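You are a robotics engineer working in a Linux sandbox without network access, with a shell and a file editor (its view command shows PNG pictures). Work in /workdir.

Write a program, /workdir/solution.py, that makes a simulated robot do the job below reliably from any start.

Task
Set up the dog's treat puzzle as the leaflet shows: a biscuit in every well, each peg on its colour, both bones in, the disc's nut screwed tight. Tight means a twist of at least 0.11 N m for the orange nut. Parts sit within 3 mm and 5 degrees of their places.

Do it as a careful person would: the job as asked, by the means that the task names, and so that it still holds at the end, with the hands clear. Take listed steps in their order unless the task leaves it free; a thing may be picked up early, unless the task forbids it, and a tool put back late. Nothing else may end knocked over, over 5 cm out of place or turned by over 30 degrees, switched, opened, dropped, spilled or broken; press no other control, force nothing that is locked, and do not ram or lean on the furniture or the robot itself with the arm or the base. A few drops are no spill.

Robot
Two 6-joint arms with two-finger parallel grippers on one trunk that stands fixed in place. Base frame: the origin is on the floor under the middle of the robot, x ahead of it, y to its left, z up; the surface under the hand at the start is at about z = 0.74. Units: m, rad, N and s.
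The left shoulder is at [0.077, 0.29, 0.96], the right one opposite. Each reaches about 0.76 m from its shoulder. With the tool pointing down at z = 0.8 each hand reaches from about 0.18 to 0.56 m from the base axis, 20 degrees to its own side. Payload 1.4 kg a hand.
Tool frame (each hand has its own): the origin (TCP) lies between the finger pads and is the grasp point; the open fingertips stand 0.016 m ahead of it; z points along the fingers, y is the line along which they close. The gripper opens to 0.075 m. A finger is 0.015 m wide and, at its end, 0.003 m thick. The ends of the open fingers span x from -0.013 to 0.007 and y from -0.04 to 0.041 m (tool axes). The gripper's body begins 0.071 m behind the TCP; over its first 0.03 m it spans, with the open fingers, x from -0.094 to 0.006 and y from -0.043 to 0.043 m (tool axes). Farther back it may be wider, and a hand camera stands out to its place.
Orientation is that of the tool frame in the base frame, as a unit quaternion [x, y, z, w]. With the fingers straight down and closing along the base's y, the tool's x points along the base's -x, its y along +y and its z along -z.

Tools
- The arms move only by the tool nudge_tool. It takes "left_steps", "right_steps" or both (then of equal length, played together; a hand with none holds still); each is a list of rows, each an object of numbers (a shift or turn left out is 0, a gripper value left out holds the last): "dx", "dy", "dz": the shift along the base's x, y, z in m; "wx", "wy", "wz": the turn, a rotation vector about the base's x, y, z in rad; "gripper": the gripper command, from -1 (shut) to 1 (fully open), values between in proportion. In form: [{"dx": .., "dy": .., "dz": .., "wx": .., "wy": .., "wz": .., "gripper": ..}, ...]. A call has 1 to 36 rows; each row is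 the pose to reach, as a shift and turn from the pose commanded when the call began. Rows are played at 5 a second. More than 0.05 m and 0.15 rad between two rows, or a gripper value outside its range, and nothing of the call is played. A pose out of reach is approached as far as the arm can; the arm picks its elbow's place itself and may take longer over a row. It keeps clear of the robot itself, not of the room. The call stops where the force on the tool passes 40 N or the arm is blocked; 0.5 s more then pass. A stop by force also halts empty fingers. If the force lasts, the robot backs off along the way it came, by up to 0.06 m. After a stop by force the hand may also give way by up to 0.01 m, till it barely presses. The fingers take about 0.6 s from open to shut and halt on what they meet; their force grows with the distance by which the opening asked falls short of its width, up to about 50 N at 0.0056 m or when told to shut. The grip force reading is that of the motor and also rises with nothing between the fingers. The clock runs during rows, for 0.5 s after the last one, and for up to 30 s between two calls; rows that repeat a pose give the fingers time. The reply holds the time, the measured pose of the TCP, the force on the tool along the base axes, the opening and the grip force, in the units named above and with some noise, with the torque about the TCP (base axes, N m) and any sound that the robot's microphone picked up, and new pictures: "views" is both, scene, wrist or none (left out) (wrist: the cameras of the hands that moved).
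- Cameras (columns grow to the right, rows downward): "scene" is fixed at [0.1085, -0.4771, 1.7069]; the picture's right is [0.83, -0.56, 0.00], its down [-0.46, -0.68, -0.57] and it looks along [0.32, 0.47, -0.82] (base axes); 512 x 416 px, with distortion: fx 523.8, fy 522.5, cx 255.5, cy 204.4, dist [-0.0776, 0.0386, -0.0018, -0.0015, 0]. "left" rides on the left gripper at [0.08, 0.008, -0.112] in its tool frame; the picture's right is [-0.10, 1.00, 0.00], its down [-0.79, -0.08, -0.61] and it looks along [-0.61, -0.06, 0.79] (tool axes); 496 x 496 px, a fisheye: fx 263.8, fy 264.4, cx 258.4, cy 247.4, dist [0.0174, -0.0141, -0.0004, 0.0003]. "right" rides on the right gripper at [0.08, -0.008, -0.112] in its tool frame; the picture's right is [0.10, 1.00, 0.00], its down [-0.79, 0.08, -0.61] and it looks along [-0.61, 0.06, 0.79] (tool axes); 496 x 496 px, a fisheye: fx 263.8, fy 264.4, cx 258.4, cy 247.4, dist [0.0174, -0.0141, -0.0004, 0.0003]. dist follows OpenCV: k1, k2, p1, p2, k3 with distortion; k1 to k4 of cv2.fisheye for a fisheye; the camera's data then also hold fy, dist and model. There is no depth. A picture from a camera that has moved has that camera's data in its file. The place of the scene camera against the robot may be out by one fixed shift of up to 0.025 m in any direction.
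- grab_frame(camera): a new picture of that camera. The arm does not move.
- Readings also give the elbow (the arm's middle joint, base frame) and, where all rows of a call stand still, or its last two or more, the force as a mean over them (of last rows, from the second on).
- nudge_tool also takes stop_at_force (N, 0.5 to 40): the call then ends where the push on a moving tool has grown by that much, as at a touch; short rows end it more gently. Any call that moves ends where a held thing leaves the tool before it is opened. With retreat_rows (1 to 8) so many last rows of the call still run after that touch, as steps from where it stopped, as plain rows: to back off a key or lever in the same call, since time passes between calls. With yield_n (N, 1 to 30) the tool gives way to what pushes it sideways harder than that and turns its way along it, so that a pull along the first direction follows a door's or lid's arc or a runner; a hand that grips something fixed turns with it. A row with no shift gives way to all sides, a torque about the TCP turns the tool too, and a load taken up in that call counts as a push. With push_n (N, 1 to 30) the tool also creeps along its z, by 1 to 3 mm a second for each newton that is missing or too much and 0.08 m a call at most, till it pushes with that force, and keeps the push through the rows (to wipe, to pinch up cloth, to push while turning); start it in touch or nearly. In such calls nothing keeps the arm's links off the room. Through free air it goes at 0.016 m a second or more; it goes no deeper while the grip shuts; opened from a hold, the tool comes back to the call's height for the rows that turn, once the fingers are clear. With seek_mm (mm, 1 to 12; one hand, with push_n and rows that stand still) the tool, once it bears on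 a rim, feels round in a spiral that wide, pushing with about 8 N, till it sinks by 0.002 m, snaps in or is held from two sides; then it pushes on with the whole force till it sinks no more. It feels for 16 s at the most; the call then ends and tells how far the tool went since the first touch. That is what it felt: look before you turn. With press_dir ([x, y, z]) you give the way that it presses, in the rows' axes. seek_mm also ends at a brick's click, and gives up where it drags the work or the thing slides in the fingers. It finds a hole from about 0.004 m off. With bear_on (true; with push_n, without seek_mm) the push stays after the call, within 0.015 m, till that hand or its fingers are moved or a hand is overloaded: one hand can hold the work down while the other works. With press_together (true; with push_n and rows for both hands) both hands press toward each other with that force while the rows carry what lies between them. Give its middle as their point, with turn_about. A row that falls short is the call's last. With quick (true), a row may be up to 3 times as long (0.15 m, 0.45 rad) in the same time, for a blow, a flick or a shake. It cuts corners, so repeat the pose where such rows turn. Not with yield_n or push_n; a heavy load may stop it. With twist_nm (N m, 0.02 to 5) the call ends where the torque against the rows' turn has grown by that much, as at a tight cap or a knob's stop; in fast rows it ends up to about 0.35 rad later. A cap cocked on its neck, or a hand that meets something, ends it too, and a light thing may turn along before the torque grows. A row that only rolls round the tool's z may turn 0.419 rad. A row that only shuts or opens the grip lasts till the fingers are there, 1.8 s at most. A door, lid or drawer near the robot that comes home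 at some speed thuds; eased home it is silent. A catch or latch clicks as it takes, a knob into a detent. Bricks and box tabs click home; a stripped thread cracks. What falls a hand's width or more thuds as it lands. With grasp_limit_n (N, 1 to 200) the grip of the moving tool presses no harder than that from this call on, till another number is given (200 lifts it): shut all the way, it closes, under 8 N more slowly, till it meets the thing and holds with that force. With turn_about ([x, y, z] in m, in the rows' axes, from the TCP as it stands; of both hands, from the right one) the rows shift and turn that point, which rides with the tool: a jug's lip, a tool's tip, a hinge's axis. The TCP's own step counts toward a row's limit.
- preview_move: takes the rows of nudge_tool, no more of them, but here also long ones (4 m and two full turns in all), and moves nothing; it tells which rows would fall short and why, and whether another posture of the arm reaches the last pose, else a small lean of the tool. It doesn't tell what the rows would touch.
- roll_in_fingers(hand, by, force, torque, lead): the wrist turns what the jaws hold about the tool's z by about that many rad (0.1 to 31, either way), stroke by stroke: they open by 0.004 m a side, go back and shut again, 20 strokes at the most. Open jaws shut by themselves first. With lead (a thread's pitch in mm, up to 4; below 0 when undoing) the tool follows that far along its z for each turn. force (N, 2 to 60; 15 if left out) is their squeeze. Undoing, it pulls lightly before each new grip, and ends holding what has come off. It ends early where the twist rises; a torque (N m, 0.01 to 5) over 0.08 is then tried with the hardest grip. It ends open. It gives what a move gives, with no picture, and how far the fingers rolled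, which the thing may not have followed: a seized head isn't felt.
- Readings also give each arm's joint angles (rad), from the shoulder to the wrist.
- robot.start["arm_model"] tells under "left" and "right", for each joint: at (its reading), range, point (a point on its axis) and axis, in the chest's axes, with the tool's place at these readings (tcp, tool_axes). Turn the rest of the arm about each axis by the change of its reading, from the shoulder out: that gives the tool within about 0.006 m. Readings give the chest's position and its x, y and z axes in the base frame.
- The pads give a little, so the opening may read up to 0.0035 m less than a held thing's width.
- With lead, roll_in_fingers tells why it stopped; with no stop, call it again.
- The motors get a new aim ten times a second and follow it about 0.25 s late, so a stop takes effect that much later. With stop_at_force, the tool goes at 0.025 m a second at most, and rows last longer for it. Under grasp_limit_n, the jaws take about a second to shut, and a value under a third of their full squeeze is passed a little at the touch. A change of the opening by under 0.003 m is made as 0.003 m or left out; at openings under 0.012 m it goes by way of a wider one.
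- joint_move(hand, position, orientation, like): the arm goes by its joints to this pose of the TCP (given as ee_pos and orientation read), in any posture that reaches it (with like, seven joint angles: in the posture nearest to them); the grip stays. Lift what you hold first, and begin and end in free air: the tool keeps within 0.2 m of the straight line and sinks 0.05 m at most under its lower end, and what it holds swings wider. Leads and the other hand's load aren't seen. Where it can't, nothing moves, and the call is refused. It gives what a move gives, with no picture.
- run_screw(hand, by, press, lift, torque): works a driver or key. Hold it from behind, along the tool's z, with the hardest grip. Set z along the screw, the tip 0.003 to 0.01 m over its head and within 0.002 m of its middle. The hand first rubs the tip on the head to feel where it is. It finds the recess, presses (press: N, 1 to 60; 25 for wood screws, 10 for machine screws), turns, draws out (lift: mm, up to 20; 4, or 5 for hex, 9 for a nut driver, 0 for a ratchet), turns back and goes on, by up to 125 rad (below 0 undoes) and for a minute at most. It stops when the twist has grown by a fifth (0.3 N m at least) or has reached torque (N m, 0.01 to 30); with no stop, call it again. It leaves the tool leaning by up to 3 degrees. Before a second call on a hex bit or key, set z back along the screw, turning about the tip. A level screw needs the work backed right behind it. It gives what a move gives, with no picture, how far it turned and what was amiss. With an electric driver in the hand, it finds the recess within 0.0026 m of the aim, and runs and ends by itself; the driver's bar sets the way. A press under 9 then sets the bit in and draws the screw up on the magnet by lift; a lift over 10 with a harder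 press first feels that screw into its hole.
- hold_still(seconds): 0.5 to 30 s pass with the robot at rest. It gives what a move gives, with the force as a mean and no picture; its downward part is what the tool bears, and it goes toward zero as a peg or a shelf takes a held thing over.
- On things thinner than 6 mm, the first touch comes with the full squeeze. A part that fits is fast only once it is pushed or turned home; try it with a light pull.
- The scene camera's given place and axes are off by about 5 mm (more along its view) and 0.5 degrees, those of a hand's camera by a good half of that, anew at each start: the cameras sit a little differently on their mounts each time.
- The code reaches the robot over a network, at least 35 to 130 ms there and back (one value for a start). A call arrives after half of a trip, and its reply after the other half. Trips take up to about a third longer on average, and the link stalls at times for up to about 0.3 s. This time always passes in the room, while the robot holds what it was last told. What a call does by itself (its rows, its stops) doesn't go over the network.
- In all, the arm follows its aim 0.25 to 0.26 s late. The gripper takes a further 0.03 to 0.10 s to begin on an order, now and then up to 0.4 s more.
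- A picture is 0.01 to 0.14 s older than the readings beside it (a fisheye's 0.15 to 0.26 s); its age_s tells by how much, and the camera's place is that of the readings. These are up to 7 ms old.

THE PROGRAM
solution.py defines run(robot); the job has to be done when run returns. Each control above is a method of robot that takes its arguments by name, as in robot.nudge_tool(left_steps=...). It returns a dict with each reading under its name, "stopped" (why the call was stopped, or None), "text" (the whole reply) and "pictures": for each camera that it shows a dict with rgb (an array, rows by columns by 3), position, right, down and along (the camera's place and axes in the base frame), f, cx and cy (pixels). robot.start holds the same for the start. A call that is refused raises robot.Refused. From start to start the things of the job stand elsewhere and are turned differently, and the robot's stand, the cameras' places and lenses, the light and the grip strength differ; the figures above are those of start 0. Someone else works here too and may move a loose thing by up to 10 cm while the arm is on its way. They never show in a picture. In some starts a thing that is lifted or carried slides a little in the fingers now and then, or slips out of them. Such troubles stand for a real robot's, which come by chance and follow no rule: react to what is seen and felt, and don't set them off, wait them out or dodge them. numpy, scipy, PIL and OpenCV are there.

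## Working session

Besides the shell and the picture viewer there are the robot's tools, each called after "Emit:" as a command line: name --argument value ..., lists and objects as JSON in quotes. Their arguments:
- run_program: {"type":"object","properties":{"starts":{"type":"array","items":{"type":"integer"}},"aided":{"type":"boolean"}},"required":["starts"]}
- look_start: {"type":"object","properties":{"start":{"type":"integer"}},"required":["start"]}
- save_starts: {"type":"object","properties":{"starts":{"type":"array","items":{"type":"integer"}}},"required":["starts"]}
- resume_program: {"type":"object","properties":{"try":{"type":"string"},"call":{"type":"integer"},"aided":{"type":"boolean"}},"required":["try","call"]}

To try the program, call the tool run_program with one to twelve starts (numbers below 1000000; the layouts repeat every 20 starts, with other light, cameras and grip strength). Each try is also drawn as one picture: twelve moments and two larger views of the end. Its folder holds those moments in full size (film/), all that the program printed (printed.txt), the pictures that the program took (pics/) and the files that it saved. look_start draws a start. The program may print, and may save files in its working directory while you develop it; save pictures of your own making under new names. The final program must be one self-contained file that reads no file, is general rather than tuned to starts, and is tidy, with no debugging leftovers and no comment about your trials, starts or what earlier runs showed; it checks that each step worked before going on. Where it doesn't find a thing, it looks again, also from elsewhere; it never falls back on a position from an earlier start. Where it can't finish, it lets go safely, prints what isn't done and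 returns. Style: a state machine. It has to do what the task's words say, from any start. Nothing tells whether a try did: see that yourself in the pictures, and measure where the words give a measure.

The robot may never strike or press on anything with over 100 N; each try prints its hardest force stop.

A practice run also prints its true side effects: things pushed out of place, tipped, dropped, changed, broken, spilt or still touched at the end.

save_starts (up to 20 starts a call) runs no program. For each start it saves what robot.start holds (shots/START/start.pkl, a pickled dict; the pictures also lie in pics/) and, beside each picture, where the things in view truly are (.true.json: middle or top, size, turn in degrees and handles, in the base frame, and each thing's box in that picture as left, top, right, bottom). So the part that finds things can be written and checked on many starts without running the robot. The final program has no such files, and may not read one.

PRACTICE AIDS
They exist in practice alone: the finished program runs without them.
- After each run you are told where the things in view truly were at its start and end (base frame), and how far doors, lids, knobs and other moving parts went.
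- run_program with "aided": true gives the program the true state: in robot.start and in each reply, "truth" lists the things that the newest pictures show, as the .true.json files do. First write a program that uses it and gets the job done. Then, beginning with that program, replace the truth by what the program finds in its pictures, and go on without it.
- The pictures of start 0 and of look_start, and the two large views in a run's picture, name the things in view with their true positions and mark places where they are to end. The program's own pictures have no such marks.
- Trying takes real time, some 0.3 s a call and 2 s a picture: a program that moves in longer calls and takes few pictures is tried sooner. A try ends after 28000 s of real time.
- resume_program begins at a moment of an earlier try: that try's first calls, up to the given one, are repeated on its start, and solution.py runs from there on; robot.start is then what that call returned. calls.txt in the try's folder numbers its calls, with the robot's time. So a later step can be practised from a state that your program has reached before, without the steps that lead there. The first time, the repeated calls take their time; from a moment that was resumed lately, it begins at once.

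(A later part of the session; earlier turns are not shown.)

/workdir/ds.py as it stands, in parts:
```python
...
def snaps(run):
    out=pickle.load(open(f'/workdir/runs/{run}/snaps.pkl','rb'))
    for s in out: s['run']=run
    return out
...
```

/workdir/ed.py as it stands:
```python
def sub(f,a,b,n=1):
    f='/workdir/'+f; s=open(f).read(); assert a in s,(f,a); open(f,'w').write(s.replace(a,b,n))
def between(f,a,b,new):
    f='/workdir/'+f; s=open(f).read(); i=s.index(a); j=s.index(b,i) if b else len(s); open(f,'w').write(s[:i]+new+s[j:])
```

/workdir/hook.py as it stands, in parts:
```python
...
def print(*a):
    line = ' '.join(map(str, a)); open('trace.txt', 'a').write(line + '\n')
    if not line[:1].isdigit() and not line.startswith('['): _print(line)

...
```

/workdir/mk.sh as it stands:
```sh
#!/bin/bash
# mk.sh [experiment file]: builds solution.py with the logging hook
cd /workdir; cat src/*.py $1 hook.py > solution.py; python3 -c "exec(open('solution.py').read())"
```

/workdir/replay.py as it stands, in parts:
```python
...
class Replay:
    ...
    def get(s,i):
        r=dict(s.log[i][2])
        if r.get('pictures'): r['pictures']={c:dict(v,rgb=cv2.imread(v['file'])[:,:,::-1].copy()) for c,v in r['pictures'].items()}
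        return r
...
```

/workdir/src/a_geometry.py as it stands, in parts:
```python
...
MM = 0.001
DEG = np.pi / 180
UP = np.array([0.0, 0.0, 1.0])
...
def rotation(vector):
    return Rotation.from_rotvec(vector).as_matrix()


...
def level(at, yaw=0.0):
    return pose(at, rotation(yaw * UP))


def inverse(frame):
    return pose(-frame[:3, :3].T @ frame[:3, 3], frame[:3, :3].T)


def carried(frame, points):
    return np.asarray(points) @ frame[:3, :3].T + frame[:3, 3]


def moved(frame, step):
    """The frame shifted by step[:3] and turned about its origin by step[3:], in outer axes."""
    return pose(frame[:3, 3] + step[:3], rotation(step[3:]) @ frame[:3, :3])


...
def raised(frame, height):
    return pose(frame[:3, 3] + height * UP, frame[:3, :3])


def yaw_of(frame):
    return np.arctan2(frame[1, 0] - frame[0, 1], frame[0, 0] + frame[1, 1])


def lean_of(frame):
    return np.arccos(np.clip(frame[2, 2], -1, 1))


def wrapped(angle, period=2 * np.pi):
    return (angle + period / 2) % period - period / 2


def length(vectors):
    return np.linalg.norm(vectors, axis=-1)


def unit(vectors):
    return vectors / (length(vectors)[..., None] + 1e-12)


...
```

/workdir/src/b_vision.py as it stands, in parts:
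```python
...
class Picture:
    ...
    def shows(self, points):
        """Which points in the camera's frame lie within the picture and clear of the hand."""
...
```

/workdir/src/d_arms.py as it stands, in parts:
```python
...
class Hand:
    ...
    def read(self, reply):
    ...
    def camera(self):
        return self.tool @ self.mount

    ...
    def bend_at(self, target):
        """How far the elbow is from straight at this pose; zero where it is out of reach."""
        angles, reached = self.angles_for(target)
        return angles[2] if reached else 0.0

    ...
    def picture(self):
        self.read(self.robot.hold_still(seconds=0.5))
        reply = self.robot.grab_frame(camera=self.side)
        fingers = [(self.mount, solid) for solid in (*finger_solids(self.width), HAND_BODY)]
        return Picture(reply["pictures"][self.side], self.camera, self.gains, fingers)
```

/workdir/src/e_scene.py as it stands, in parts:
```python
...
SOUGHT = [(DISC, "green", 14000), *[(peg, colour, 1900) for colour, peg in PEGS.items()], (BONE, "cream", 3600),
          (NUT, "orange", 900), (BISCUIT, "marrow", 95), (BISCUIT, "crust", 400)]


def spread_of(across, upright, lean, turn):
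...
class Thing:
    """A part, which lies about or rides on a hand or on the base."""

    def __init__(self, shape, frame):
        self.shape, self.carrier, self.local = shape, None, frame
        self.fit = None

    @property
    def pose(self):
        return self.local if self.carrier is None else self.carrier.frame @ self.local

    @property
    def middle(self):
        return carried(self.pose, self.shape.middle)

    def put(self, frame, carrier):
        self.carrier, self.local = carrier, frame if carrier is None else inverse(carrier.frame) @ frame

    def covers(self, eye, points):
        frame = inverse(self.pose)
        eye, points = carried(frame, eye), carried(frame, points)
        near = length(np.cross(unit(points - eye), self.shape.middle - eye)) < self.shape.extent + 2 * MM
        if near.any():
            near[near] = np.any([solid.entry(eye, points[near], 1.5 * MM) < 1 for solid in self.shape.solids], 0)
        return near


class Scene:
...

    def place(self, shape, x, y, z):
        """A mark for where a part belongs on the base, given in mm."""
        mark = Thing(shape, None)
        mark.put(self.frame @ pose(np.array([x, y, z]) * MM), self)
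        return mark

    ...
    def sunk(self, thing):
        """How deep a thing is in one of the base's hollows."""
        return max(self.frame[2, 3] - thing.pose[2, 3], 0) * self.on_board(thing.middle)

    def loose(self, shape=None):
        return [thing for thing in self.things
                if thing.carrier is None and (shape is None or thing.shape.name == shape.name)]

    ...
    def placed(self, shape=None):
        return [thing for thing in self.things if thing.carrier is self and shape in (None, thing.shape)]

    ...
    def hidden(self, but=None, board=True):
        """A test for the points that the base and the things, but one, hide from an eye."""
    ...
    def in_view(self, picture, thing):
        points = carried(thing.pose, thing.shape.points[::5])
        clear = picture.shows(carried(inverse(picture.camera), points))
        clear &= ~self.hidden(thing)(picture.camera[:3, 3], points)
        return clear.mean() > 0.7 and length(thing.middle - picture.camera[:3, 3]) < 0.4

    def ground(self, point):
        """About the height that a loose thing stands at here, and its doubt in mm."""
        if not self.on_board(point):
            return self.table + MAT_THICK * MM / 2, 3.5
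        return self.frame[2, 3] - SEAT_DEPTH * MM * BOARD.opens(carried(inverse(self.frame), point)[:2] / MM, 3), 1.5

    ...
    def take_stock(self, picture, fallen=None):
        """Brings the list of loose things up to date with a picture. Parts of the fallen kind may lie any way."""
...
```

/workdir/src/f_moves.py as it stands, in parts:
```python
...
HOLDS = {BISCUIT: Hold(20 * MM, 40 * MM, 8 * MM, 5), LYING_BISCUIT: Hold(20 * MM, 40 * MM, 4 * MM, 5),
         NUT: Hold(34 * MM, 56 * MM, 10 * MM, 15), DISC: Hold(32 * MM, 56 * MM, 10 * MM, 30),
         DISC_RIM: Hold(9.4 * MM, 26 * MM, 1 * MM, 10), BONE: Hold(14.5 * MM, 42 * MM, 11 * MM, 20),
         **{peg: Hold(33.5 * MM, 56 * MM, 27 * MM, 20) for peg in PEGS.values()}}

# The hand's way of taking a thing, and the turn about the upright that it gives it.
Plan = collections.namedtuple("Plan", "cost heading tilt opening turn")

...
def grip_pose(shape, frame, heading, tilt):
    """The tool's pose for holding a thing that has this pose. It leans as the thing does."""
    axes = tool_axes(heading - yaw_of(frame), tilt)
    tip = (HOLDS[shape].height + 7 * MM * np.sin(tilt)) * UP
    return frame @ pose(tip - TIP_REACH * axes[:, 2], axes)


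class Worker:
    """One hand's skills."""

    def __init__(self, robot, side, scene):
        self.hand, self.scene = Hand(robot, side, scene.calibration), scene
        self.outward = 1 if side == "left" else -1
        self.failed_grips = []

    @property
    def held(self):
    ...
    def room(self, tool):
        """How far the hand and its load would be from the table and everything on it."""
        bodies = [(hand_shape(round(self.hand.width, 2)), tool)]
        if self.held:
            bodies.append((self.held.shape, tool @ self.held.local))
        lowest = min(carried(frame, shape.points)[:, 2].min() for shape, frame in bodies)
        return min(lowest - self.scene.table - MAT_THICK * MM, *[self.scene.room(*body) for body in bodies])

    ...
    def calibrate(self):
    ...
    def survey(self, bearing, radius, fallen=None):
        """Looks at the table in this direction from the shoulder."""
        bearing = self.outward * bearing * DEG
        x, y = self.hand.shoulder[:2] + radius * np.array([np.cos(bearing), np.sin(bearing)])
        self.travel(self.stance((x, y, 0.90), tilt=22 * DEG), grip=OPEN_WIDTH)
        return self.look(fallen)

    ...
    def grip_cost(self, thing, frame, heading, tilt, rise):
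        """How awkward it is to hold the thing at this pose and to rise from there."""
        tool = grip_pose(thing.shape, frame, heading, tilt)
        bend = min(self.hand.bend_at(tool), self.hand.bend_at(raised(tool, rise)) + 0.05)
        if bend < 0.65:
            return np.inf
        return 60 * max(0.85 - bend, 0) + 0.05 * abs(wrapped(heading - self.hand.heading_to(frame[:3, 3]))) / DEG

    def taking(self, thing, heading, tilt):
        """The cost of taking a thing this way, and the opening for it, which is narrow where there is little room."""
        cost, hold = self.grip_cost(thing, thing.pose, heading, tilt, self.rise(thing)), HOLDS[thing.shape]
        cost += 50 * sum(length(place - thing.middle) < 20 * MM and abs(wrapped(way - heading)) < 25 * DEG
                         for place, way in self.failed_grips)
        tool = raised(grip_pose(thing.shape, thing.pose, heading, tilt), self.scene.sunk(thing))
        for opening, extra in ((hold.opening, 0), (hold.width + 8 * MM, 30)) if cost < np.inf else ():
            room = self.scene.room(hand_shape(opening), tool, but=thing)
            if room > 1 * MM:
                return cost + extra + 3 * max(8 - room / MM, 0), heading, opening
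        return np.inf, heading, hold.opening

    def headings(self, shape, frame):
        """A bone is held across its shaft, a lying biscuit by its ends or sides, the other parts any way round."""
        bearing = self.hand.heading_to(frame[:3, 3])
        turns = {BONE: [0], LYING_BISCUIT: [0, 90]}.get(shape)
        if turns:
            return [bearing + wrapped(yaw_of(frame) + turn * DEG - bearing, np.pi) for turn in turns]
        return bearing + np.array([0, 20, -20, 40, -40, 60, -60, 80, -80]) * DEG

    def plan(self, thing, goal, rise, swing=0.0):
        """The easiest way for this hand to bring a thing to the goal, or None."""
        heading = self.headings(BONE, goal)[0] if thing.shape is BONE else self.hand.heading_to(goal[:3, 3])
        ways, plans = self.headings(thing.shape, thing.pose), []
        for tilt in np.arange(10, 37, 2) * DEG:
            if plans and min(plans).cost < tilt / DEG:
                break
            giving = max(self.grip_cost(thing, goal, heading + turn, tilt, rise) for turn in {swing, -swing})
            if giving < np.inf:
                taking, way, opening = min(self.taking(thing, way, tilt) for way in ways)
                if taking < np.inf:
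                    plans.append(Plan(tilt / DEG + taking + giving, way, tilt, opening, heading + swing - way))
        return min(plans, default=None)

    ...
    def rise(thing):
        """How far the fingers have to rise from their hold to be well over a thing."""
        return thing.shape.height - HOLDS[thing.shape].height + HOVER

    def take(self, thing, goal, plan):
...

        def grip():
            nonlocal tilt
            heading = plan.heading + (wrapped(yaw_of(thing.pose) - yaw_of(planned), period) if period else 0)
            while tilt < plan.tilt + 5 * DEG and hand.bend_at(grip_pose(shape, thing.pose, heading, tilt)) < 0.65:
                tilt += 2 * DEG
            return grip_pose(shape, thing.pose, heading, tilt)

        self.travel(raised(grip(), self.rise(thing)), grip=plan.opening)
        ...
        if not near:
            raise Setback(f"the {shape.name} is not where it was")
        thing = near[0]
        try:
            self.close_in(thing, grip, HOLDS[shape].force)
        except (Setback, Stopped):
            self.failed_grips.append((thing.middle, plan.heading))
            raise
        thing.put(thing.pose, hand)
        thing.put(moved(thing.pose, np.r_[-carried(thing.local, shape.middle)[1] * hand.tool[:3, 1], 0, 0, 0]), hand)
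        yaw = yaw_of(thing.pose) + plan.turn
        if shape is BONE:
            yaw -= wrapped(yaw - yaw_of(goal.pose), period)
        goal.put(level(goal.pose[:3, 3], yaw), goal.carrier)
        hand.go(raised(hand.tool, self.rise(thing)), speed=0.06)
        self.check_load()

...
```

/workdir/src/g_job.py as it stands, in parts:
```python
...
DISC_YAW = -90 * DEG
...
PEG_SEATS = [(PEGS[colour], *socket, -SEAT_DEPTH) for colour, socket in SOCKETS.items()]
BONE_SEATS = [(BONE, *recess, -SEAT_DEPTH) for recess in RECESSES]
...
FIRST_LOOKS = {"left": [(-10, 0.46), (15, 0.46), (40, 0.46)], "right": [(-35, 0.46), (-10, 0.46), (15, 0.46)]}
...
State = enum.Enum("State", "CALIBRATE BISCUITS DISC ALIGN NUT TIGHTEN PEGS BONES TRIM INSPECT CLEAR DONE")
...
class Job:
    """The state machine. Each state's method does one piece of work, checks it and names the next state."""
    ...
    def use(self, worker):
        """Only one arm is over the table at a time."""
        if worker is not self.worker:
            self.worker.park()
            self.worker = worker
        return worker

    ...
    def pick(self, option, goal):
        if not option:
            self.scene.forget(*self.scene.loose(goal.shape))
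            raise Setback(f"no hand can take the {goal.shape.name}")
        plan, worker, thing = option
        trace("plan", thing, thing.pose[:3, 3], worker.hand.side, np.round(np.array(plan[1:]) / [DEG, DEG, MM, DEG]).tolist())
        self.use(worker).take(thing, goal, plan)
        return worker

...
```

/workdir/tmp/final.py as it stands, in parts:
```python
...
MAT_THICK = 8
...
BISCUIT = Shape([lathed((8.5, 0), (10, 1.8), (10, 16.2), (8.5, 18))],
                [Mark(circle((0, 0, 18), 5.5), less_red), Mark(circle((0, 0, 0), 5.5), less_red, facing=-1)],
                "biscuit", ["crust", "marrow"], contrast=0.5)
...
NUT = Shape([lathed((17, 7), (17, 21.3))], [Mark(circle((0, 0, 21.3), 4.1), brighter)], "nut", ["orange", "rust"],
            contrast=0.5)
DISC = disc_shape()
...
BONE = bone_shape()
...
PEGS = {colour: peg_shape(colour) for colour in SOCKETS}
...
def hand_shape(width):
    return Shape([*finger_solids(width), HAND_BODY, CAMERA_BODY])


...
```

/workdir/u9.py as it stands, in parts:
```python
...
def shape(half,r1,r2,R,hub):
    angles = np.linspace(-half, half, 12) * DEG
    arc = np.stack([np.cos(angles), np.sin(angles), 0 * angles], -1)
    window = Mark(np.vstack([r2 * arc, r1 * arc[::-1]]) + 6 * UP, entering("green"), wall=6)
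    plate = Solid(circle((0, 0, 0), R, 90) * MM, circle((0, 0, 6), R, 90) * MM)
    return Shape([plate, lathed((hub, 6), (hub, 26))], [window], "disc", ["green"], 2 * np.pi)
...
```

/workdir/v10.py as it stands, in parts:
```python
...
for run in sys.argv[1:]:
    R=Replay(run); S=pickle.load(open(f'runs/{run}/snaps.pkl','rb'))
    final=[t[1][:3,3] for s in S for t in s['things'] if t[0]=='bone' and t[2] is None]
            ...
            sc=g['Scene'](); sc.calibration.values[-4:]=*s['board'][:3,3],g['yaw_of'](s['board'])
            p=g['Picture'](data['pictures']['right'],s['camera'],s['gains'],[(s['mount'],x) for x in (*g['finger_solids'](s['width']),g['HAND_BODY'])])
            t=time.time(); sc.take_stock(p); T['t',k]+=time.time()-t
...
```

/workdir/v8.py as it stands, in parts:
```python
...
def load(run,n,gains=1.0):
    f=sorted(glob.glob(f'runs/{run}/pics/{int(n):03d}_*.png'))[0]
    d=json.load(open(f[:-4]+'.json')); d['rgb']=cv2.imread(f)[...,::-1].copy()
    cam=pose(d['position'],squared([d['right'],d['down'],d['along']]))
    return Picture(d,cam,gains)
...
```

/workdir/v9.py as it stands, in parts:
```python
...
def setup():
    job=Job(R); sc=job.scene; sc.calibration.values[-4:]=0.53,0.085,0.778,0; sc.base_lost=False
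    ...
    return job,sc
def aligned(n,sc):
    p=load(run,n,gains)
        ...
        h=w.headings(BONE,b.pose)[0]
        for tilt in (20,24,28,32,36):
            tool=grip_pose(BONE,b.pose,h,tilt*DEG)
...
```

```bash
cd /workdir; python3 - <<'EOF'
from ed import *
sub('src/e_scene.py','''          (NUT, "orange", 900), (BISCUIT, "marrow", 95), (BISCUIT, "crust", 400)]
''','''          (NUT, "orange", 900), (BISCUIT, "marrow", 95), (BISCUIT, "crust", 400)]
TALL_PARTS = collections.Counter([DISC, NUT, BONE, BONE, *PEGS.values()])
''')
sub('src/e_scene.py','''    def place(self, shape, x, y, z):''','''    @property
    def free_air(self):
        """The height over which nothing unknown stands: that of the mats, or of a part on them that is yet to be found."""
        missing = TALL_PARTS - collections.Counter(thing.shape for thing in self.things)
        return self.table + MAT_THICK * MM + max((shape.height for shape in missing), default=0.0)

    def place(self, shape, x, y, z):''')
sub('src/f_moves.py','lowest - self.scene.table - MAT_THICK * MM,','lowest - self.scene.free_air,')

sub('src/f_moves.py','''# The hand's way of taking a thing, and the turn about the upright that it gives it.
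Plan = collections.namedtuple("Plan", "cost heading tilt opening turn")''','''# The hand's way of taking a thing, and the turn about the upright that it gives it.
Plan = collections.namedtuple("Plan", "cost heading opening righting tilt turn")''')
sub('src/f_moves.py','''class Worker:
''','''def righted(thing, heading):
    """The pose of a thing that leans over an edge, once fingers with this heading have rolled it upright."""
    along, middle = rotation(heading * UP)[:, 0], pose(thing.middle)
    roll = np.cross(thing.pose[:3, 2], UP) @ along
    return moved(middle, np.r_[MAT_THICK / 2 * MM * UP, roll * along]) @ inverse(middle) @ thing.pose


class Worker:
''')
between('src/f_moves.py','    def taking(self','    def headings(','''    def taking(self, thing, heading, tilt, righting):
        """The cost of taking a thing this way, and the way. The opening is narrow where there is little room."""
        frame, hold = righted(thing, heading) if righting else thing.pose, HOLDS[thing.shape]
        cost = self.grip_cost(thing, frame, heading, tilt, self.rise(thing)) + 20 * righting
        cost += 50 * sum(length(place - thing.middle) < 20 * MM and abs(wrapped(way - heading)) < 25 * DEG
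                         for place, way in self.failed_grips)
        tool = raised(grip_pose(thing.shape, frame, heading, tilt), self.scene.sunk(thing))
        for opening, extra in ((hold.opening, 0), (hold.width + 8 * MM, 30)) if cost < np.inf else ():
            room = self.scene.room(hand_shape(opening), tool, but=thing)
            if room > 1 * MM:
                return cost + extra + 3 * max(8 - room / MM, 0), heading, opening, righting
        return np.inf, heading, hold.opening, righting

''')
sub('src/f_moves.py','''        ways, plans = self.headings(thing.shape, thing.pose), []
''','''        rightings = [False, True] if lean_of(thing.pose) > 7 * DEG else [False]
        ways, plans = self.headings(thing.shape, thing.pose), []
''')
sub('src/f_moves.py','''                taking, way, opening = min(self.taking(thing, way, tilt) for way in ways)
                if taking < np.inf:
                    plans.append(Plan(tilt / DEG + taking + giving, way, tilt, opening, heading + swing - way))
''','''                taking, way, *manner = min(self.taking(thing, way, tilt, righting)
                                           for way in ways for righting in rightings)
                if taking < np.inf:
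                    plans.append(Plan(tilt / DEG + taking + giving, way, *manner, tilt, heading + swing - way))
''')
sub('src/f_moves.py','''        def grip():
            nonlocal tilt
            heading = plan.heading + (wrapped(yaw_of(thing.pose) - yaw_of(planned), period) if period else 0)
            while tilt < plan.tilt + 5 * DEG and hand.bend_at(grip_pose(shape, thing.pose, heading, tilt)) < 0.65:
                tilt += 2 * DEG
            return grip_pose(shape, thing.pose, heading, tilt)
''','''        def gripped():
            return righted(thing, plan.heading) if plan.righting else thing.pose

        def grip():
            nonlocal tilt
            heading = plan.heading + (wrapped(yaw_of(thing.pose) - yaw_of(planned), period) if period else 0)
            while tilt < plan.tilt + 5 * DEG and hand.bend_at(grip_pose(shape, gripped(), heading, tilt)) < 0.65:
                tilt += 2 * DEG
            return grip_pose(shape, gripped(), heading, tilt)
''')
sub('src/f_moves.py','''        thing.put(thing.pose, hand)
        thing.put(moved(''','''        thing.put(gripped(), hand)
        thing.put(moved(''')
sub('src/g_job.py','''np.round(np.array(plan[1:]) / [DEG, DEG, MM, DEG]).tolist())''','''np.round(np.array(plan[1:]) / [DEG, MM, 1, DEG, DEG]).tolist())''')
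EOF
grep -n "def moved" -A6 src/a_geometry.py; sed -i 's/^        for tilt in (20,24,28,32,36):/        for tilt in ():/' v9.py; python3 v9.py; awk 'length>120' src/*.py | grep -v trace
```

```text
55:def moved(frame, step):
56-    """The frame shifted by step[:3] and turned about its origin by step[3:], in outer axes."""
57-    return pose(frame[:3, 3] + step[:3], rotation(step[3:]) @ frame[:3, :3])
58-
59-
60-def step_to(start, end):
61-    turn = Rotation.from_matrix(end[:3, :3] @ start[:3, :3].T).as_rotvec()
835 0.79 145 1.3 [('bone', [632.9, -99.6, 741.4], 13, 15, [-0.08, 0.24, 0.97])]
  plan Plan(cost=np.float64(64.563492540399), heading=np.float64(0.23013909771769214), opening=0.042, righting=True, tilt=np.float64(0.5235987755982988), turn=np.float64(-0.23013909771769214))
841 0.72 51 2.1 [('bone', [534.0, -35.6, 802.9], 2, 3, [0.05, -0.02, 1.0]), ('bone', [600.8, -115.4, 768.6], 8, 24, [-0.19, 0.35, 0.92])]
  plan Plan(cost=np.float64(25.88003919248055), heading=np.float64(0.02821147024427695), opening=0.042, righting=False, tilt=np.float64(0.3839724354387525), turn=np.float64(-0.02821147024427695))
  plan Plan(cost=np.float64(38.2492845103077), heading=np.float64(0.13328485512138277), opening=0.042, righting=True, tilt=np.float64(0.2792526803190927), turn=np.float64(-0.13328485512138277))
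844 0.9 349 1.3 [('bone', [629.0, -104.9, 746.2], 12, 15, [-0.05, 0.25, 0.97])]
  plan Plan(cost=np.float64(52.02100924560648), heading=np.float64(0.21197583912514045), opening=0.042, righting=True, tilt=np.float64(0.5235987755982988), turn=np.float64(-0.21197583912514045))
847 0.89 337 1.2 [('bone', [629.8, -104.4, 745.6], 13, 15, [-0.05, 0.26, 0.97])]
  plan Plan(cost=np.float64(52.004396528516025), heading=np.float64(0.2182595324099686), opening=0.042, righting=True, tilt=np.float64(0.5235987755982988), turn=np.float64(-0.2182595324099686))
853 0.58 242 1.2 [('bone', [633.9, -102.6, 742.1], 13, 14, [-0.04, 0.25, 0.97])]
  plan Plan(cost=np.float64(58.840323728136724), heading=np.float64(0.2266828797203828), opening=0.042, righting=True, tilt=np.float64(0.5585053606381855), turn=np.float64(-0.2266828797203828))
862 0.87 341 1.2 [('bone', [630.3, -104.0, 744.0], 12, 15, [-0.06, 0.25, 0.97])]
  plan Plan(cost=np.float64(52.161977796662775), heading=np.float64(0.21659062927276274), opening=0.042, righting=True, tilt=np.float64(0.5235987755982988), turn=np.float64(-0.21659062927276274))
865 0.87 332 1.4 [('bone', [636.0, -108.3, 741.2], 13, 15, [-0.08, 0.24, 0.97])]
  plan Plan(cost=np.float64(51.93913996989179), heading=np.float64(0.23139824183419738), opening=0.042, righting=True, tilt=np.float64(0.5235987755982988), turn=np.float64(-0.23139824183419738))
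        """The height over which nothing unknown stands: that of the mats, or of a part on them that is yet to be found."""
```

Emit:
save_starts --starts '[46]'

```text
shots/46: start.pkl, pics/000_scene.true.json, pics/000_right.true.json, pics/000_left.true.json
```

```bash
cd /workdir; python3 - <<'EOF'
from ed import *
sub('src/e_scene.py','''"""The height over which nothing unknown stands: that of the mats, or of a part on them that is yet to be found."""''','''"""The height that nothing unknown reaches: that of the mats, or of a part on them that is yet to be found."""''')
EOF
awk 'length>120' src/*.py | grep -v trace; sed -n 836,842p runs/037_start46/calls.txt
```

```text
836 1426.2 s nudge_tool
837 1427.3 s hold_still
838 1427.3 s grab_frame
839 1429.4 s nudge_tool
840 1430.4 s hold_still
841 1430.5 s grab_frame
842 1433.5 s nudge_tool
```

```bash
cd /workdir; python3 - <<'EOF'
import pickle,base64,zlib
s=pickle.load(open('shots/46/start.pkl','rb'))
st={k:v for k,v in s.items() if k not in('pictures','truth')}
st['pictures']={k:{a:b for a,b in v.items() if a!='rgb'} for k,v in s['pictures'].items()}
open('x10.py','w').write('''

def run(robot):
    import pickle, base64, zlib
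    now = robot.start
    robot.start = pickle.loads(zlib.decompress(base64.b64decode(%r)))
    job = Job(robot); sc = job.scene
    for w in job.workers:
        h = w.hand; h.read(now)
        q = now[h.side + "_orientation"]; p = list(now[h.side + "_ee_pos"]); p[2] += 0.02
        h.read(robot.joint_move(hand=h.side, position=p, orientation=list(q), like=list(now[h.side + "_joint angles"])))
        h.command = pose(p, Rotation.from_quat(q).as_matrix())
    sc.calibration.values[-4:] = 0.53, 0.085, 0.778, 0
    for seat in PEG_SEATS + BONE_SEATS[:1] + [(DISC, 0, 0, 0), (NUT, 0, 0, 26)]:
        sc.things.append(sc.place(*seat))
    sc.placed(DISC)[0].local = level((0, 0, 0), DISC_YAW)
    job.worker = job.workers[1]
    global CALIBRATION_VIEWS
    CALIBRATION_VIEWS = [((dx, dy, dz + 0.02), a, b) for (dx, dy, dz), a, b in CALIBRATION_VIEWS]
    def first():
        for w in job.workers[::-1]:
            job.use(w).calibrate()
        w = job.use(job.workers[1])
        for bearing, distance in FIRST_LOOKS["right"]:
            w.survey(bearing, distance)
        print("known", [(t.shape.name, t.pose[:3, 3].round(3).tolist(), round(lean_of(t.pose) / DEG)) for t in sc.loose()])
        return State.BONES
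    job.steps[State.CALIBRATE] = first
    job.run()
''' % base64.b64encode(zlib.compress(pickle.dumps(st))).decode())
EOF
./mk.sh x10.py; grep -n "def find_base" -A14 src/f_moves.py | head -5
```

```text
138:    def find_base(self):
139-        """Looks over the table from high up. Returns a picture that shows the base."""
140-        hand, scene = self.hand, self.scene
141-        if hand.tool[2, 3] < 0.9:
142-            self.lift(0.9 - hand.tool[2, 3], speed=0.1)
```

Emit:
resume_program --try "037_start46" --call 838 --aided true

```text
start 46: the program ran to its end; ended at 1616 s after 133 calls; force stops 0; side effects: none; picture: runs/039_start46/film.png
truly, at the start (base frame, m): treat puzzle base middle [0.53, 0.085, 0.779], turned -90.0 degrees; dog biscuit middle [0.443, -0.196, 0.757], turned -168.0 degrees; dog biscuit middle [0.455, -0.251, 0.757], turned -128.0 degrees; dog biscuit middle [0.467, -0.306, 0.757], turned -88.0 degrees; dog biscuit middle [0.496, -0.188, 0.757], turned -48.0 degrees; dog biscuit middle [0.508, -0.243, 0.757], turned -8.0 degrees; dog biscuit middle [0.52, -0.297, 0.757], turned 32.0 degrees; dog biscuit middle [0.548, -0.179, 0.757], turned 72.0 degrees; dog biscuit middle [0.56, -0.234, 0.757], turned 112.0 degrees; dog biscuit middle [0.572, -0.289, 0.757], turned 152.0 degrees; red peg middle [0.462, 0.368, 0.769], turned -168.0 degrees; yellow peg middle [0.449, 0.433, 0.769], turned -168.0 degrees; blue peg middle [0.476, 0.303, 0.769], turned -168.0 degrees; bone lid middle [0.638, -0.149, 0.76], turned -78.0 degrees; bone lid middle [0.654, -0.223, 0.76], turned -78.0 degrees; green disc middle [0.609, 0.399, 0.761], turned -138.0 degrees
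truly, at the end (base frame, m): treat puzzle base middle [0.53, 0.085, 0.779], turned -90.0 degrees; red peg middle [0.462, 0.196, 0.792], turned 168.0 degrees; yellow peg middle [0.531, 0.195, 0.792], turned 161.0 degrees; blue peg middle [0.597, 0.194, 0.792], turned -180.0 degrees; bone lid middle [0.479, -0.024, 0.783], turned -90.0 degrees; bone lid middle [0.582, -0.025, 0.783], turned -91.0 degrees; green disc middle [0.53, 0.084, 0.79], turned -91.0 degrees; orange nut middle [0.53, 0.085, 0.814], turned -75.0 degrees; grey peg board middle [0.565, 0.39, 0.744], turned -78.0 degrees; grey biscuit board middle [0.568, -0.228, 0.744], turned -78.0 degrees
known [('bone', [0.637, -0.1, 0.743], 17)]
```

```bash
cd /workdir; cut -c1-170 runs/039_start46/trace.txt | head -60; ls runs/039_start46/pics | grep png | sort -n | tail -22 | tr '\n' ' '
```

```text
3 state  [] CALIBRATE
7 board  [537.5, 70.5, 776.2] 0.84 265 False
32 board  [520.4, 81.0, 785.4] 0.5 197 True
35 board  [539.0, 77.8, 784.5] 0.9 280 False
known [('bone', [0.637, -0.1, 0.743], 17)]
66 state  [] BONES
66 plan bone [637.1, -99.8, 743.1] right [12.0, 42.0, 1.0, 32.0, -12.0]
70 settle  [-0.6, -0.8, -1.4, 0.6, 7.3, 3.2] 1
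73 take bone [-0.3, -1.1, -4.5, 1.4, 7.9, 2.9] 0.85
75 settle  [0.3, -0.7, -2.0, 2.5, 7.1, 1.4] 2
76 width bone [13.6]
79 fits bone [] 0.91 151 0.93 153
79 load bone [7.9, 0.5, 26.9] 1.15
82 fits bone [] 0.92 153 0.93 154
82 load bone [7.8, 0.4, 26.9] 0.63
86 fits bone [] 0.99 166 0.99 166
86 load bone [7.9, 0.5, 27.1] 0.65
86 bring bone [0.6, 1.6, 0.1, -6.8, -9.1, -4.0] [-0.2 -0.7 -2.6]
90 fits bone [] 0.96 159 0.96 158
90 load bone [7.7, 0.4, 27.4] 0.2
90 bring bone [-0.6, -0.6, -0.0, 3.0, 1.6, 0.2] [ 0.4  0.8 -2.6]
93 fits bone [] 0.97 162 0.97 162
93 load bone [7.9, 0.4, 27.2] 0.69
93 sink bone [-4.0, -4.0, -5.2, -11.0, 4.7, 0.0] [-0.29, -0.66, 3.61]
93 slide bone [-4.0, -4.0, -5.2, -11.0, 4.7, 0.0] [0. 0.] [-0.29, -0.66, 3.61]
94 slide bone [-4.0, -3.7, -5.2, -17.4, 25.0, -0.7] [-4. -4.] [1.5, 1.1, 4.3]
95 slide bone [-2.3, -2.1, -5.8, -27.2, 36.7, 3.1] [-8.  -7.7] [2.5, 1.0, 2.0]
96 slide bone [-0.9, -0.9, -5.5, -30.1, 40.3, 3.3] [-10.3  -9.8] [1.9, 1.5, 1.7]
100 fits bone [] 0.98 165 0.98 165
100 load bone [8.3, 0.4, 26.9] 0.79
100 sink bone [-2.9, -2.9, -5.1, -12.1, -6.7, 4.6] [-2.88, -2.22, 3.32]
100 slide bone [-2.9, -2.9, -5.1, -12.1, -6.7, 4.6] [0. 0.] [-2.88, -2.22, 3.32]
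101 slide bone [-2.9, -2.8, -5.2, -16.7, 14.6, 5.5] [-2.9 -2.9] [2.4, 1.6, 2.1]
102 slide bone [-2.9, -2.5, -5.3, -25.4, 26.0, 5.9] [-5.8 -5.7] [2.5, 1.9, 0.0]
103 slide bone [-1.1, -0.9, -4.6, -28.1, 29.7, 6.1] [-8.7 -8.2] [1.7, 1.1, 3.2]
108 fits bone [] 0.97 124 0.95 124
108 load bone [8.5, 0.2, 27.0] 0.03
108 sink bone [-3.2, -0.3, 0.9, -0.3, 0.4, 4.7] [-1.49, -0.87, 1.46]
114 sits bone [0.7, 0.6, -0.2, -5.2, 1.1, -2.4] (0.97, 150)
114 state  [] BONES
114 state  [] TRIM
117 align disc [] 0.98 0.89
117 state  [] INSPECT
120 sits bone [0.8, 0.4, -0.1, -4.5, 0.9, -9.9] (0.98, 159)
123 sits bone [0.8, 0.7, -0.2, -5.2, 0.6, -1.7] (0.96, 154)
127 sits blue peg [-0.3, -0.9, -0.0, 1.7, -0.6, -1.0] (0.92, 46)
130 sits yellow peg [0.2, 0.9, -0.0, -1.9, 0.3, 0.2] (0.98, 50)
133 sits red peg [-0.5, 1.2, -0.4, -1.2, -0.7, -0.9] (1.0, 48)
133 state  [] CLEAR
944_left.png 947_left.png 950_left.png 954_right.png 957_right.png 960_right.png 963_right.png 967_right.png 973_right.png 976_right.png 980_right.png 984_right.png 987_right.png 994_right.png 1003_right.png 1009_right.png 1012_right.png 1015_right.png 1018_right.png 1022_left.png 1025_left.png 1028_left.png 
```

View /workdir/runs/039_start46/film.png

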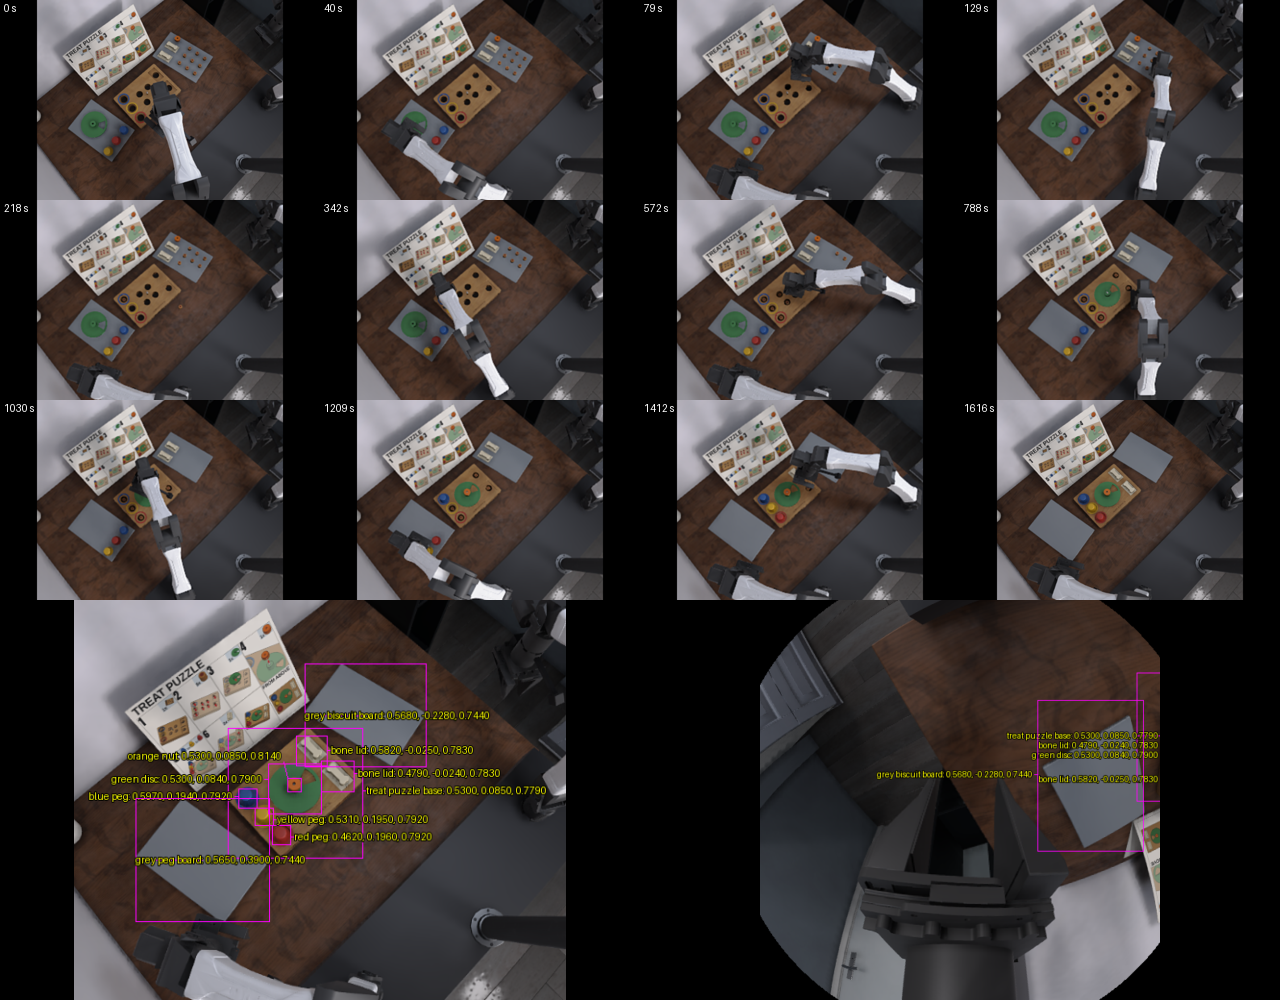

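```bash
cd /workdir; python3 - <<'EOF'
import pickle,glob,collections
need=collections.Counter(['disc','nut','bone','bone','red peg','yellow peg','blue peg'])
for f in sorted(glob.glob('runs/02[3-8]*/snaps.pkl')+glob.glob('runs/031*/snaps.pkl')):
    S=pickle.load(open(f,'rb'))
    if len(S)<150: continue
    c=collections.Counter()
    for s in S[22:]:
        for m in need-collections.Counter(t[0] for t in s['things']): c[m]+=1
    print(f.split('/')[1],len(S)-22,dict(c))
EOF
cat > v11.py <<'EOF'
exec(open('v9.py').read().split("if __name__")[0])
for n in (74,78):
    job,sc=setup(); sc.things=[]; p,f=aligned(n,sc); sc.take_stock(p)
    print(n,round(f.share,2),f.count,[(t.shape.name,(t.pose[:3,3]*1000).round().tolist()) for t in sc.loose() if t.shape.name!='biscuit'])
EOF
python3 v11.py
```

```text
023_start10 144 {'bone': 7}
023_start11 166 {'nut': 5, 'bone': 35}
023_start12 154 {}
023_start9 145 {'bone': 35}
024_start13 158 {'bone': 5}
024_start14 156 {'bone': 3}
024_start15 156 {}
024_start16 172 {'bone': 35}
026_start17 198 {'bone': 8, 'disc': 1, 'nut': 1, 'blue peg': 1}
026_start18 220 {'disc': 1, 'nut': 1, 'yellow peg': 1, 'red peg': 1, 'bone': 16}
027_start0 283 {'bone': 14, 'disc': 1, 'blue peg': 8}
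027_start19 371 {'nut': 13, 'bone': 38, 'disc': 1}
028_start17 152 {'bone': 136}
028_start18 151 {'bone': 36}
028_start19 154 {'bone': 39}
028_start20 154 {'bone': 12}
028_start21 162 {'red peg': 1}
028_start22 153 {'bone': 34}
031_start23 151 {'nut': 5, 'bone': 16}
031_start24 169 {'bone': 41}
031_start25 198 {'blue peg': 1}
031_start26 151 {'bone': 40}
031_start27 157 {'bone': 38}
031_start28 145 {'bone': 39}
031_start29 141 {'bone': 33}
031_start30 151 {}Traceback (most recent call last):
  File "/workdir/v11.py", line 1, in <module>
    exec(open('v9.py').read().split("if __name__")[0])
    ~~~~^^^^^^^^^^^^^^^^^^^^^^^^^^^^^^^^^^^^^^^^^^^^^^
  File "<string>", line 1
    exec(open('v8.py').read().split("
                                    ^
SyntaxError: unterminated string literal (detected at line 1)
```

```bash
cd /workdir; cat > v12.py <<'EOF'
import sys,pickle,time,collections
from replay import *
import numpy as np
g={'__name__':'s','trace':lambda *a:None}; exec(compile(''.join(open(f).read() for f in sorted(glob.glob('src/*.py'))),'s','exec'),g)
g['SOUGHT'][:]=[s for s in g['SOUGHT'] if s[1]=='cream']
shapes={s.name:s for s in (g['BISCUIT'],g['NUT'],g['DISC'],g['BONE'],*g['PEGS'].values())}
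for run in sys.argv[1:]:
    R=Replay(run); S=pickle.load(open(f'runs/{run}/snaps.pkl','rb'))
    n=[sum(t[0]=='bone' for t in s['things']) for s in S]
    print(run,''.join(map(str,n)))
    for k in range(20,len(S)-1):
        if n[k+1]<n[k]:
            s=S[k]; data=R.get(s['call'])
            if not data.get('pictures'): data=R.get(s['call']+1)
            sc=g['Scene'](); sc.calibration.values[-4:]=*s['board'][:3,3],g['yaw_of'](s['board'])
            for nm,ps,c in s['things']:
                if c!='hand':
                    t=g['Thing'](shapes[nm],ps); t.put(ps,sc if c=='board' else None); sc.things.append(t)
            p=g['Picture'](data['pictures'][s['side']],s['camera'],s['gains'],[(s['mount'],x) for x in (*g['finger_solids'](s['width']),g['HAND_BODY'])])
            before=[(b.pose[:3,3]*1000).round().tolist() for b in sc.loose(g['BONE'])]
            sc.take_stock(p)
            print('   ',k,s['call'],s['side'],(s['camera'][:3,3]*1000).round(),before,'->',[(b.pose[:3,3]*1000).round().tolist() for b in sc.loose(g['BONE'])],data['pictures'][s['side']]['file'].split('/')[-1])
EOF
python3 v12.py 031_start24 031_start26 031_start27 031_start28 031_start29 028_start17 028_start18 028_start19 028_start22 023_start9 | cut -c1-260
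```

```text
031_start24 00000000000000000022211111111111111111111111111111111111111111122222222222222222222222222222222222222222222222222222222222222222222222222222222222222222222222222222222222222222222222222222222
    20 71 left [363. -75. 840.] [[661.0, -215.0, 743.0], [640.0, -148.0, 746.0]] -> [[639.0, -155.0, 754.0]] 087_left.png
031_start26 00000000000000000022211111111111111111111111111111111111111111222222222222222222222222222222222222222222222222222222222222222222222222222222222222222222222222222222222222222
    20 71 left [365. -80. 843.] [[669.0, -214.0, 741.0], [645.0, -147.0, 746.0]] -> [[642.0, -148.0, 753.0]] 087_left.png
031_start27 00000000000000000011211111111111111111111111111111111111111122222222222222222222222222222222222222222222222222222222222222222222222222222222222222222222222222222222222222222222222
    20 71 left [370. -80. 841.] [[666.0, -206.0, 744.0], [630.0, -148.0, 757.0]] -> [[664.0, -153.0, 749.0]] 087_left.png
031_start28 00000000000000000022211111111111111111111111111111111111111112222222222222222222222222222222222222222222222222222222222222222222222222222222222222222222222222222222222
    20 71 left [369. -76. 841.] [[667.0, -205.0, 740.0], [646.0, -136.0, 742.0]] -> [[645.0, -141.0, 751.0]] 087_left.png
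031_start29 0000000000000000001110000000000001111111111111111111111222222222222222222222222222222222222222222222222222222222222222222222222222222222222222222222222222222222222
    20 71 left [363. -71. 838.] [[666.0, -203.0, 739.0]] -> [] 087_left.png
028_start17 000000000000000000111000000011111111111111111111111111111111111111111111111111111111111111111111111111111111111111111111111111111111111111111111111111111111112222222222222222
    20 71 left [364. -64. 844.] [[659.0, -217.0, 743.0]] -> [] 087_left.png
028_start18 00000000000000000022211111111111111111111111111111111111112222222222222222222222222222222222222222222222222222222222222222222222222222222222222222222222222222222222222222222
    20 71 left [371. -79. 847.] [[665.0, -208.0, 745.0], [645.0, -139.0, 748.0]] -> [[639.0, -142.0, 756.0]] 087_left.png
028_start19 00000000000000000022211111111111111111111111111111111111111112222222222222222222222222222222222222222222222222222222222222222222222222222222222222222222222222222222222222222222
    20 71 left [366. -74. 841.] [[663.0, -209.0, 742.0], [643.0, -140.0, 745.0]] -> [[640.0, -141.0, 754.0]] 087_left.png
028_start22 0000000000000000002221111111111111111111111111111111111122222222222222222222222222222222222222222222222222222222222222222222222222222222222222222222222222222222222222222222222
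    20 71 left [364. -82. 837.] [[667.0, -209.0, 741.0], [642.0, -142.0, 744.0]] -> [[639.0, -147.0, 752.0]] 087_left.png
023_start9 00000000000000000022200000011111111111111111111111111111122222222222222222222222222222222222222222222222222222222222222222222222222222222222222222222222222222222222222
    20 71 left [365. -72. 836.] [[665.0, -204.0, 741.0], [643.0, -137.0, 744.0]] -> [] 087_left.png
```

```bash
cd /workdir; python3 - <<'EOF'
from ed import *
between('src/e_scene.py','    def in_view(','    def ground(','''    def in_view(self, picture, thing):
        """Whether a thing should show well: not hidden, not far off and not at a grazing angle."""
        points, sight = carried(thing.pose, thing.shape.points[::5]), picture.camera[:3, 3] - thing.middle
        clear = picture.shows(carried(inverse(picture.camera), points))
        clear &= ~self.hidden(thing)(picture.camera[:3, 3], points)
        return clear.mean() > 0.7 and length(sight) < 0.4 and unit(sight)[2] > np.sin(20 * DEG)

''')
EOF
grep -n "in_view" src/*.py
cat > v13.py <<'EOF'
# follows the tall loose parts through a logged run with the present finder
import sys,pickle,time,collections
from replay import *
import numpy as np
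g={'__name__':'s','trace':lambda *a:None}; exec(compile(''.join(open(f).read() for f in sorted(glob.glob('src/*.py'))),'s','exec'),g)
g['SOUGHT'][:]=[s for s in g['SOUGHT'] if s[1] in('cream','orange')]
shapes={s.name:s for s in (g['BISCUIT'],g['NUT'],g['DISC'],g['BONE'],*g['PEGS'].values())}
for run in sys.argv[1:]:
    R=Replay(run); S=pickle.load(open(f'runs/{run}/snaps.pkl','rb')); mine=[]; line=['','']
    for k,s in enumerate(S):
        if any(t[0]=='nut' and t[2] for t in s['things']): break
        if not s['refits'] and not 7<=k<=9 and not 17<=k<=19: continue
        if s['refits'] and not any(r['by']=='take_stock' for r in s['refits']): continue
        data=R.get(s['call'])
        if not data.get('pictures'): data=R.get(s['call']+1)
        sc=g['Scene'](); sc.calibration.values[-4:]=*s['board'][:3,3],g['yaw_of'](s['board'])
        others=[]
        for nm,ps,c in s['things']:
            if c!='hand' and nm not in('bone','nut'):
                t=g['Thing'](shapes[nm],ps); t.put(ps,sc); others.append(t)
        sc.things=others+mine
        p=g['Picture'](data['pictures'][s['side']],s['camera'],s['gains'],[(s['mount'],x) for x in (*g['finger_solids'](s['width']),g['HAND_BODY'])])
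        sc.take_stock(p); mine=sc.loose()
        line[0]+=str(len(sc.loose(g['BONE']))); line[1]+=str(len(sc.loose(g['NUT'])))
    print(run,*line,[(b.pose[:3,3]*1000).round().tolist() for b in mine],flush=True)
EOF
(python3 v13.py 031_start23 031_start24 031_start25 031_start26 031_start27 031_start28 031_start29 031_start30 028_start20 028_start21 > tmp/v13a.txt 2>&1 &) ; python3 v13.py 028_start22 028_start17 028_start18 028_start19 023_start11 023_start12 024_start13 024_start14 024_start15 024_start16; sleep 8; cat tmp/v13a.txt
```

```text
src/e_scene.py:252:    def in_view(self, picture, thing):
src/e_scene.py:337:            if self.in_view(picture, thing) and not self.refit(picture, thing):
028_start22 000222222222222222222 000011111111111111111 [[659.0, -216.0, 747.0], [638.0, -144.0, 749.0], [672.0, -277.0, 748.0]]
028_start17 000222222222222222222 000011111111111111111 [[652.0, -224.0, 751.0], [642.0, -148.0, 751.0], [658.0, -285.0, 751.0]]
028_start18 000222222222222222222 000011111111111111111 [[658.0, -213.0, 751.0], [639.0, -142.0, 754.0], [668.0, -274.0, 751.0]]
028_start19 0002222222222222222222222 0000111111111111111111111 [[657.0, -212.0, 749.0], [638.0, -141.0, 751.0], [667.0, -273.0, 749.0]]
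023_start11 000222222222222222222 000011111111111111111 [[654.0, -219.0, 750.0], [631.0, -147.0, 751.0], [670.0, -278.0, 750.0]]
023_start12 0002222222222222222222222 0000111111111111111111111 [[632.0, -170.0, 750.0], [650.0, -242.0, 747.0], [660.0, -303.0, 748.0]]
024_start13 00022222222222222222222 00001111111111111111111 [[651.0, -239.0, 748.0], [637.0, -164.0, 749.0], [661.0, -300.0, 748.0]]
024_start14 000222222222222222222222222 000011111111111111111111111 [[656.0, -217.0, 749.0], [640.0, -142.0, 750.0], [666.0, -278.0, 749.0]]
024_start15 00022222222222222222222 00001111111111111111111 [[662.0, -221.0, 749.0], [641.0, -149.0, 751.0], [673.0, -282.0, 750.0]]
024_start16 00022222222222222222222 00001111111111111111111 [[655.0, -213.0, 750.0], [639.0, -138.0, 750.0], [666.0, -273.0, 749.0]]
031_start23 00022222222222222222222 00001111111111111111111 [[650.0, -223.0, 751.0], [635.0, -148.0, 750.0], [663.0, -282.0, 751.0]]
031_start24 000222222222222222222222222 000011111111111111111111111 [[655.0, -222.0, 751.0], [639.0, -147.0, 751.0], [666.0, -283.0, 751.0]]
031_start25 00022222222222222222222 00001111111111111111111 [[660.0, -217.0, 750.0], [639.0, -145.0, 751.0], [670.0, -277.0, 751.0]]
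031_start26 00022222222222222222222 00001111111111111111111 [[659.0, -220.0, 750.0], [642.0, -145.0, 750.0], [670.0, -280.0, 750.0]]
031_start27 00011222222222222222222 00001111111111111111111 [[663.0, -212.0, 749.0], [675.0, -273.0, 750.0], [642.0, -140.0, 750.0]]
031_start28 00022222222222222222222 00001111111111111111111 [[661.0, -212.0, 747.0], [642.0, -140.0, 749.0], [670.0, -273.0, 748.0]]
031_start29 000222222222222222222 000011111111111111111 [[654.0, -212.0, 747.0], [638.0, -137.0, 747.0], [665.0, -273.0, 747.0]]
031_start30 000222222222222222222 000011111111111111111 [[656.0, -261.0, 750.0], [647.0, -184.0, 750.0], [658.0, -322.0, 751.0]]
028_start20 00022222222222222222222 00001111111111111111111 [[655.0, -225.0, 751.0], [636.0, -153.0, 753.0], [665.0, -285.0, 751.0]]
028_start21 00022222222222222222222 00001111111111111111111 [[658.0, -236.0, 751.0], [645.0, -154.0, 746.0], [673.0, -295.0, 750.0]]
```

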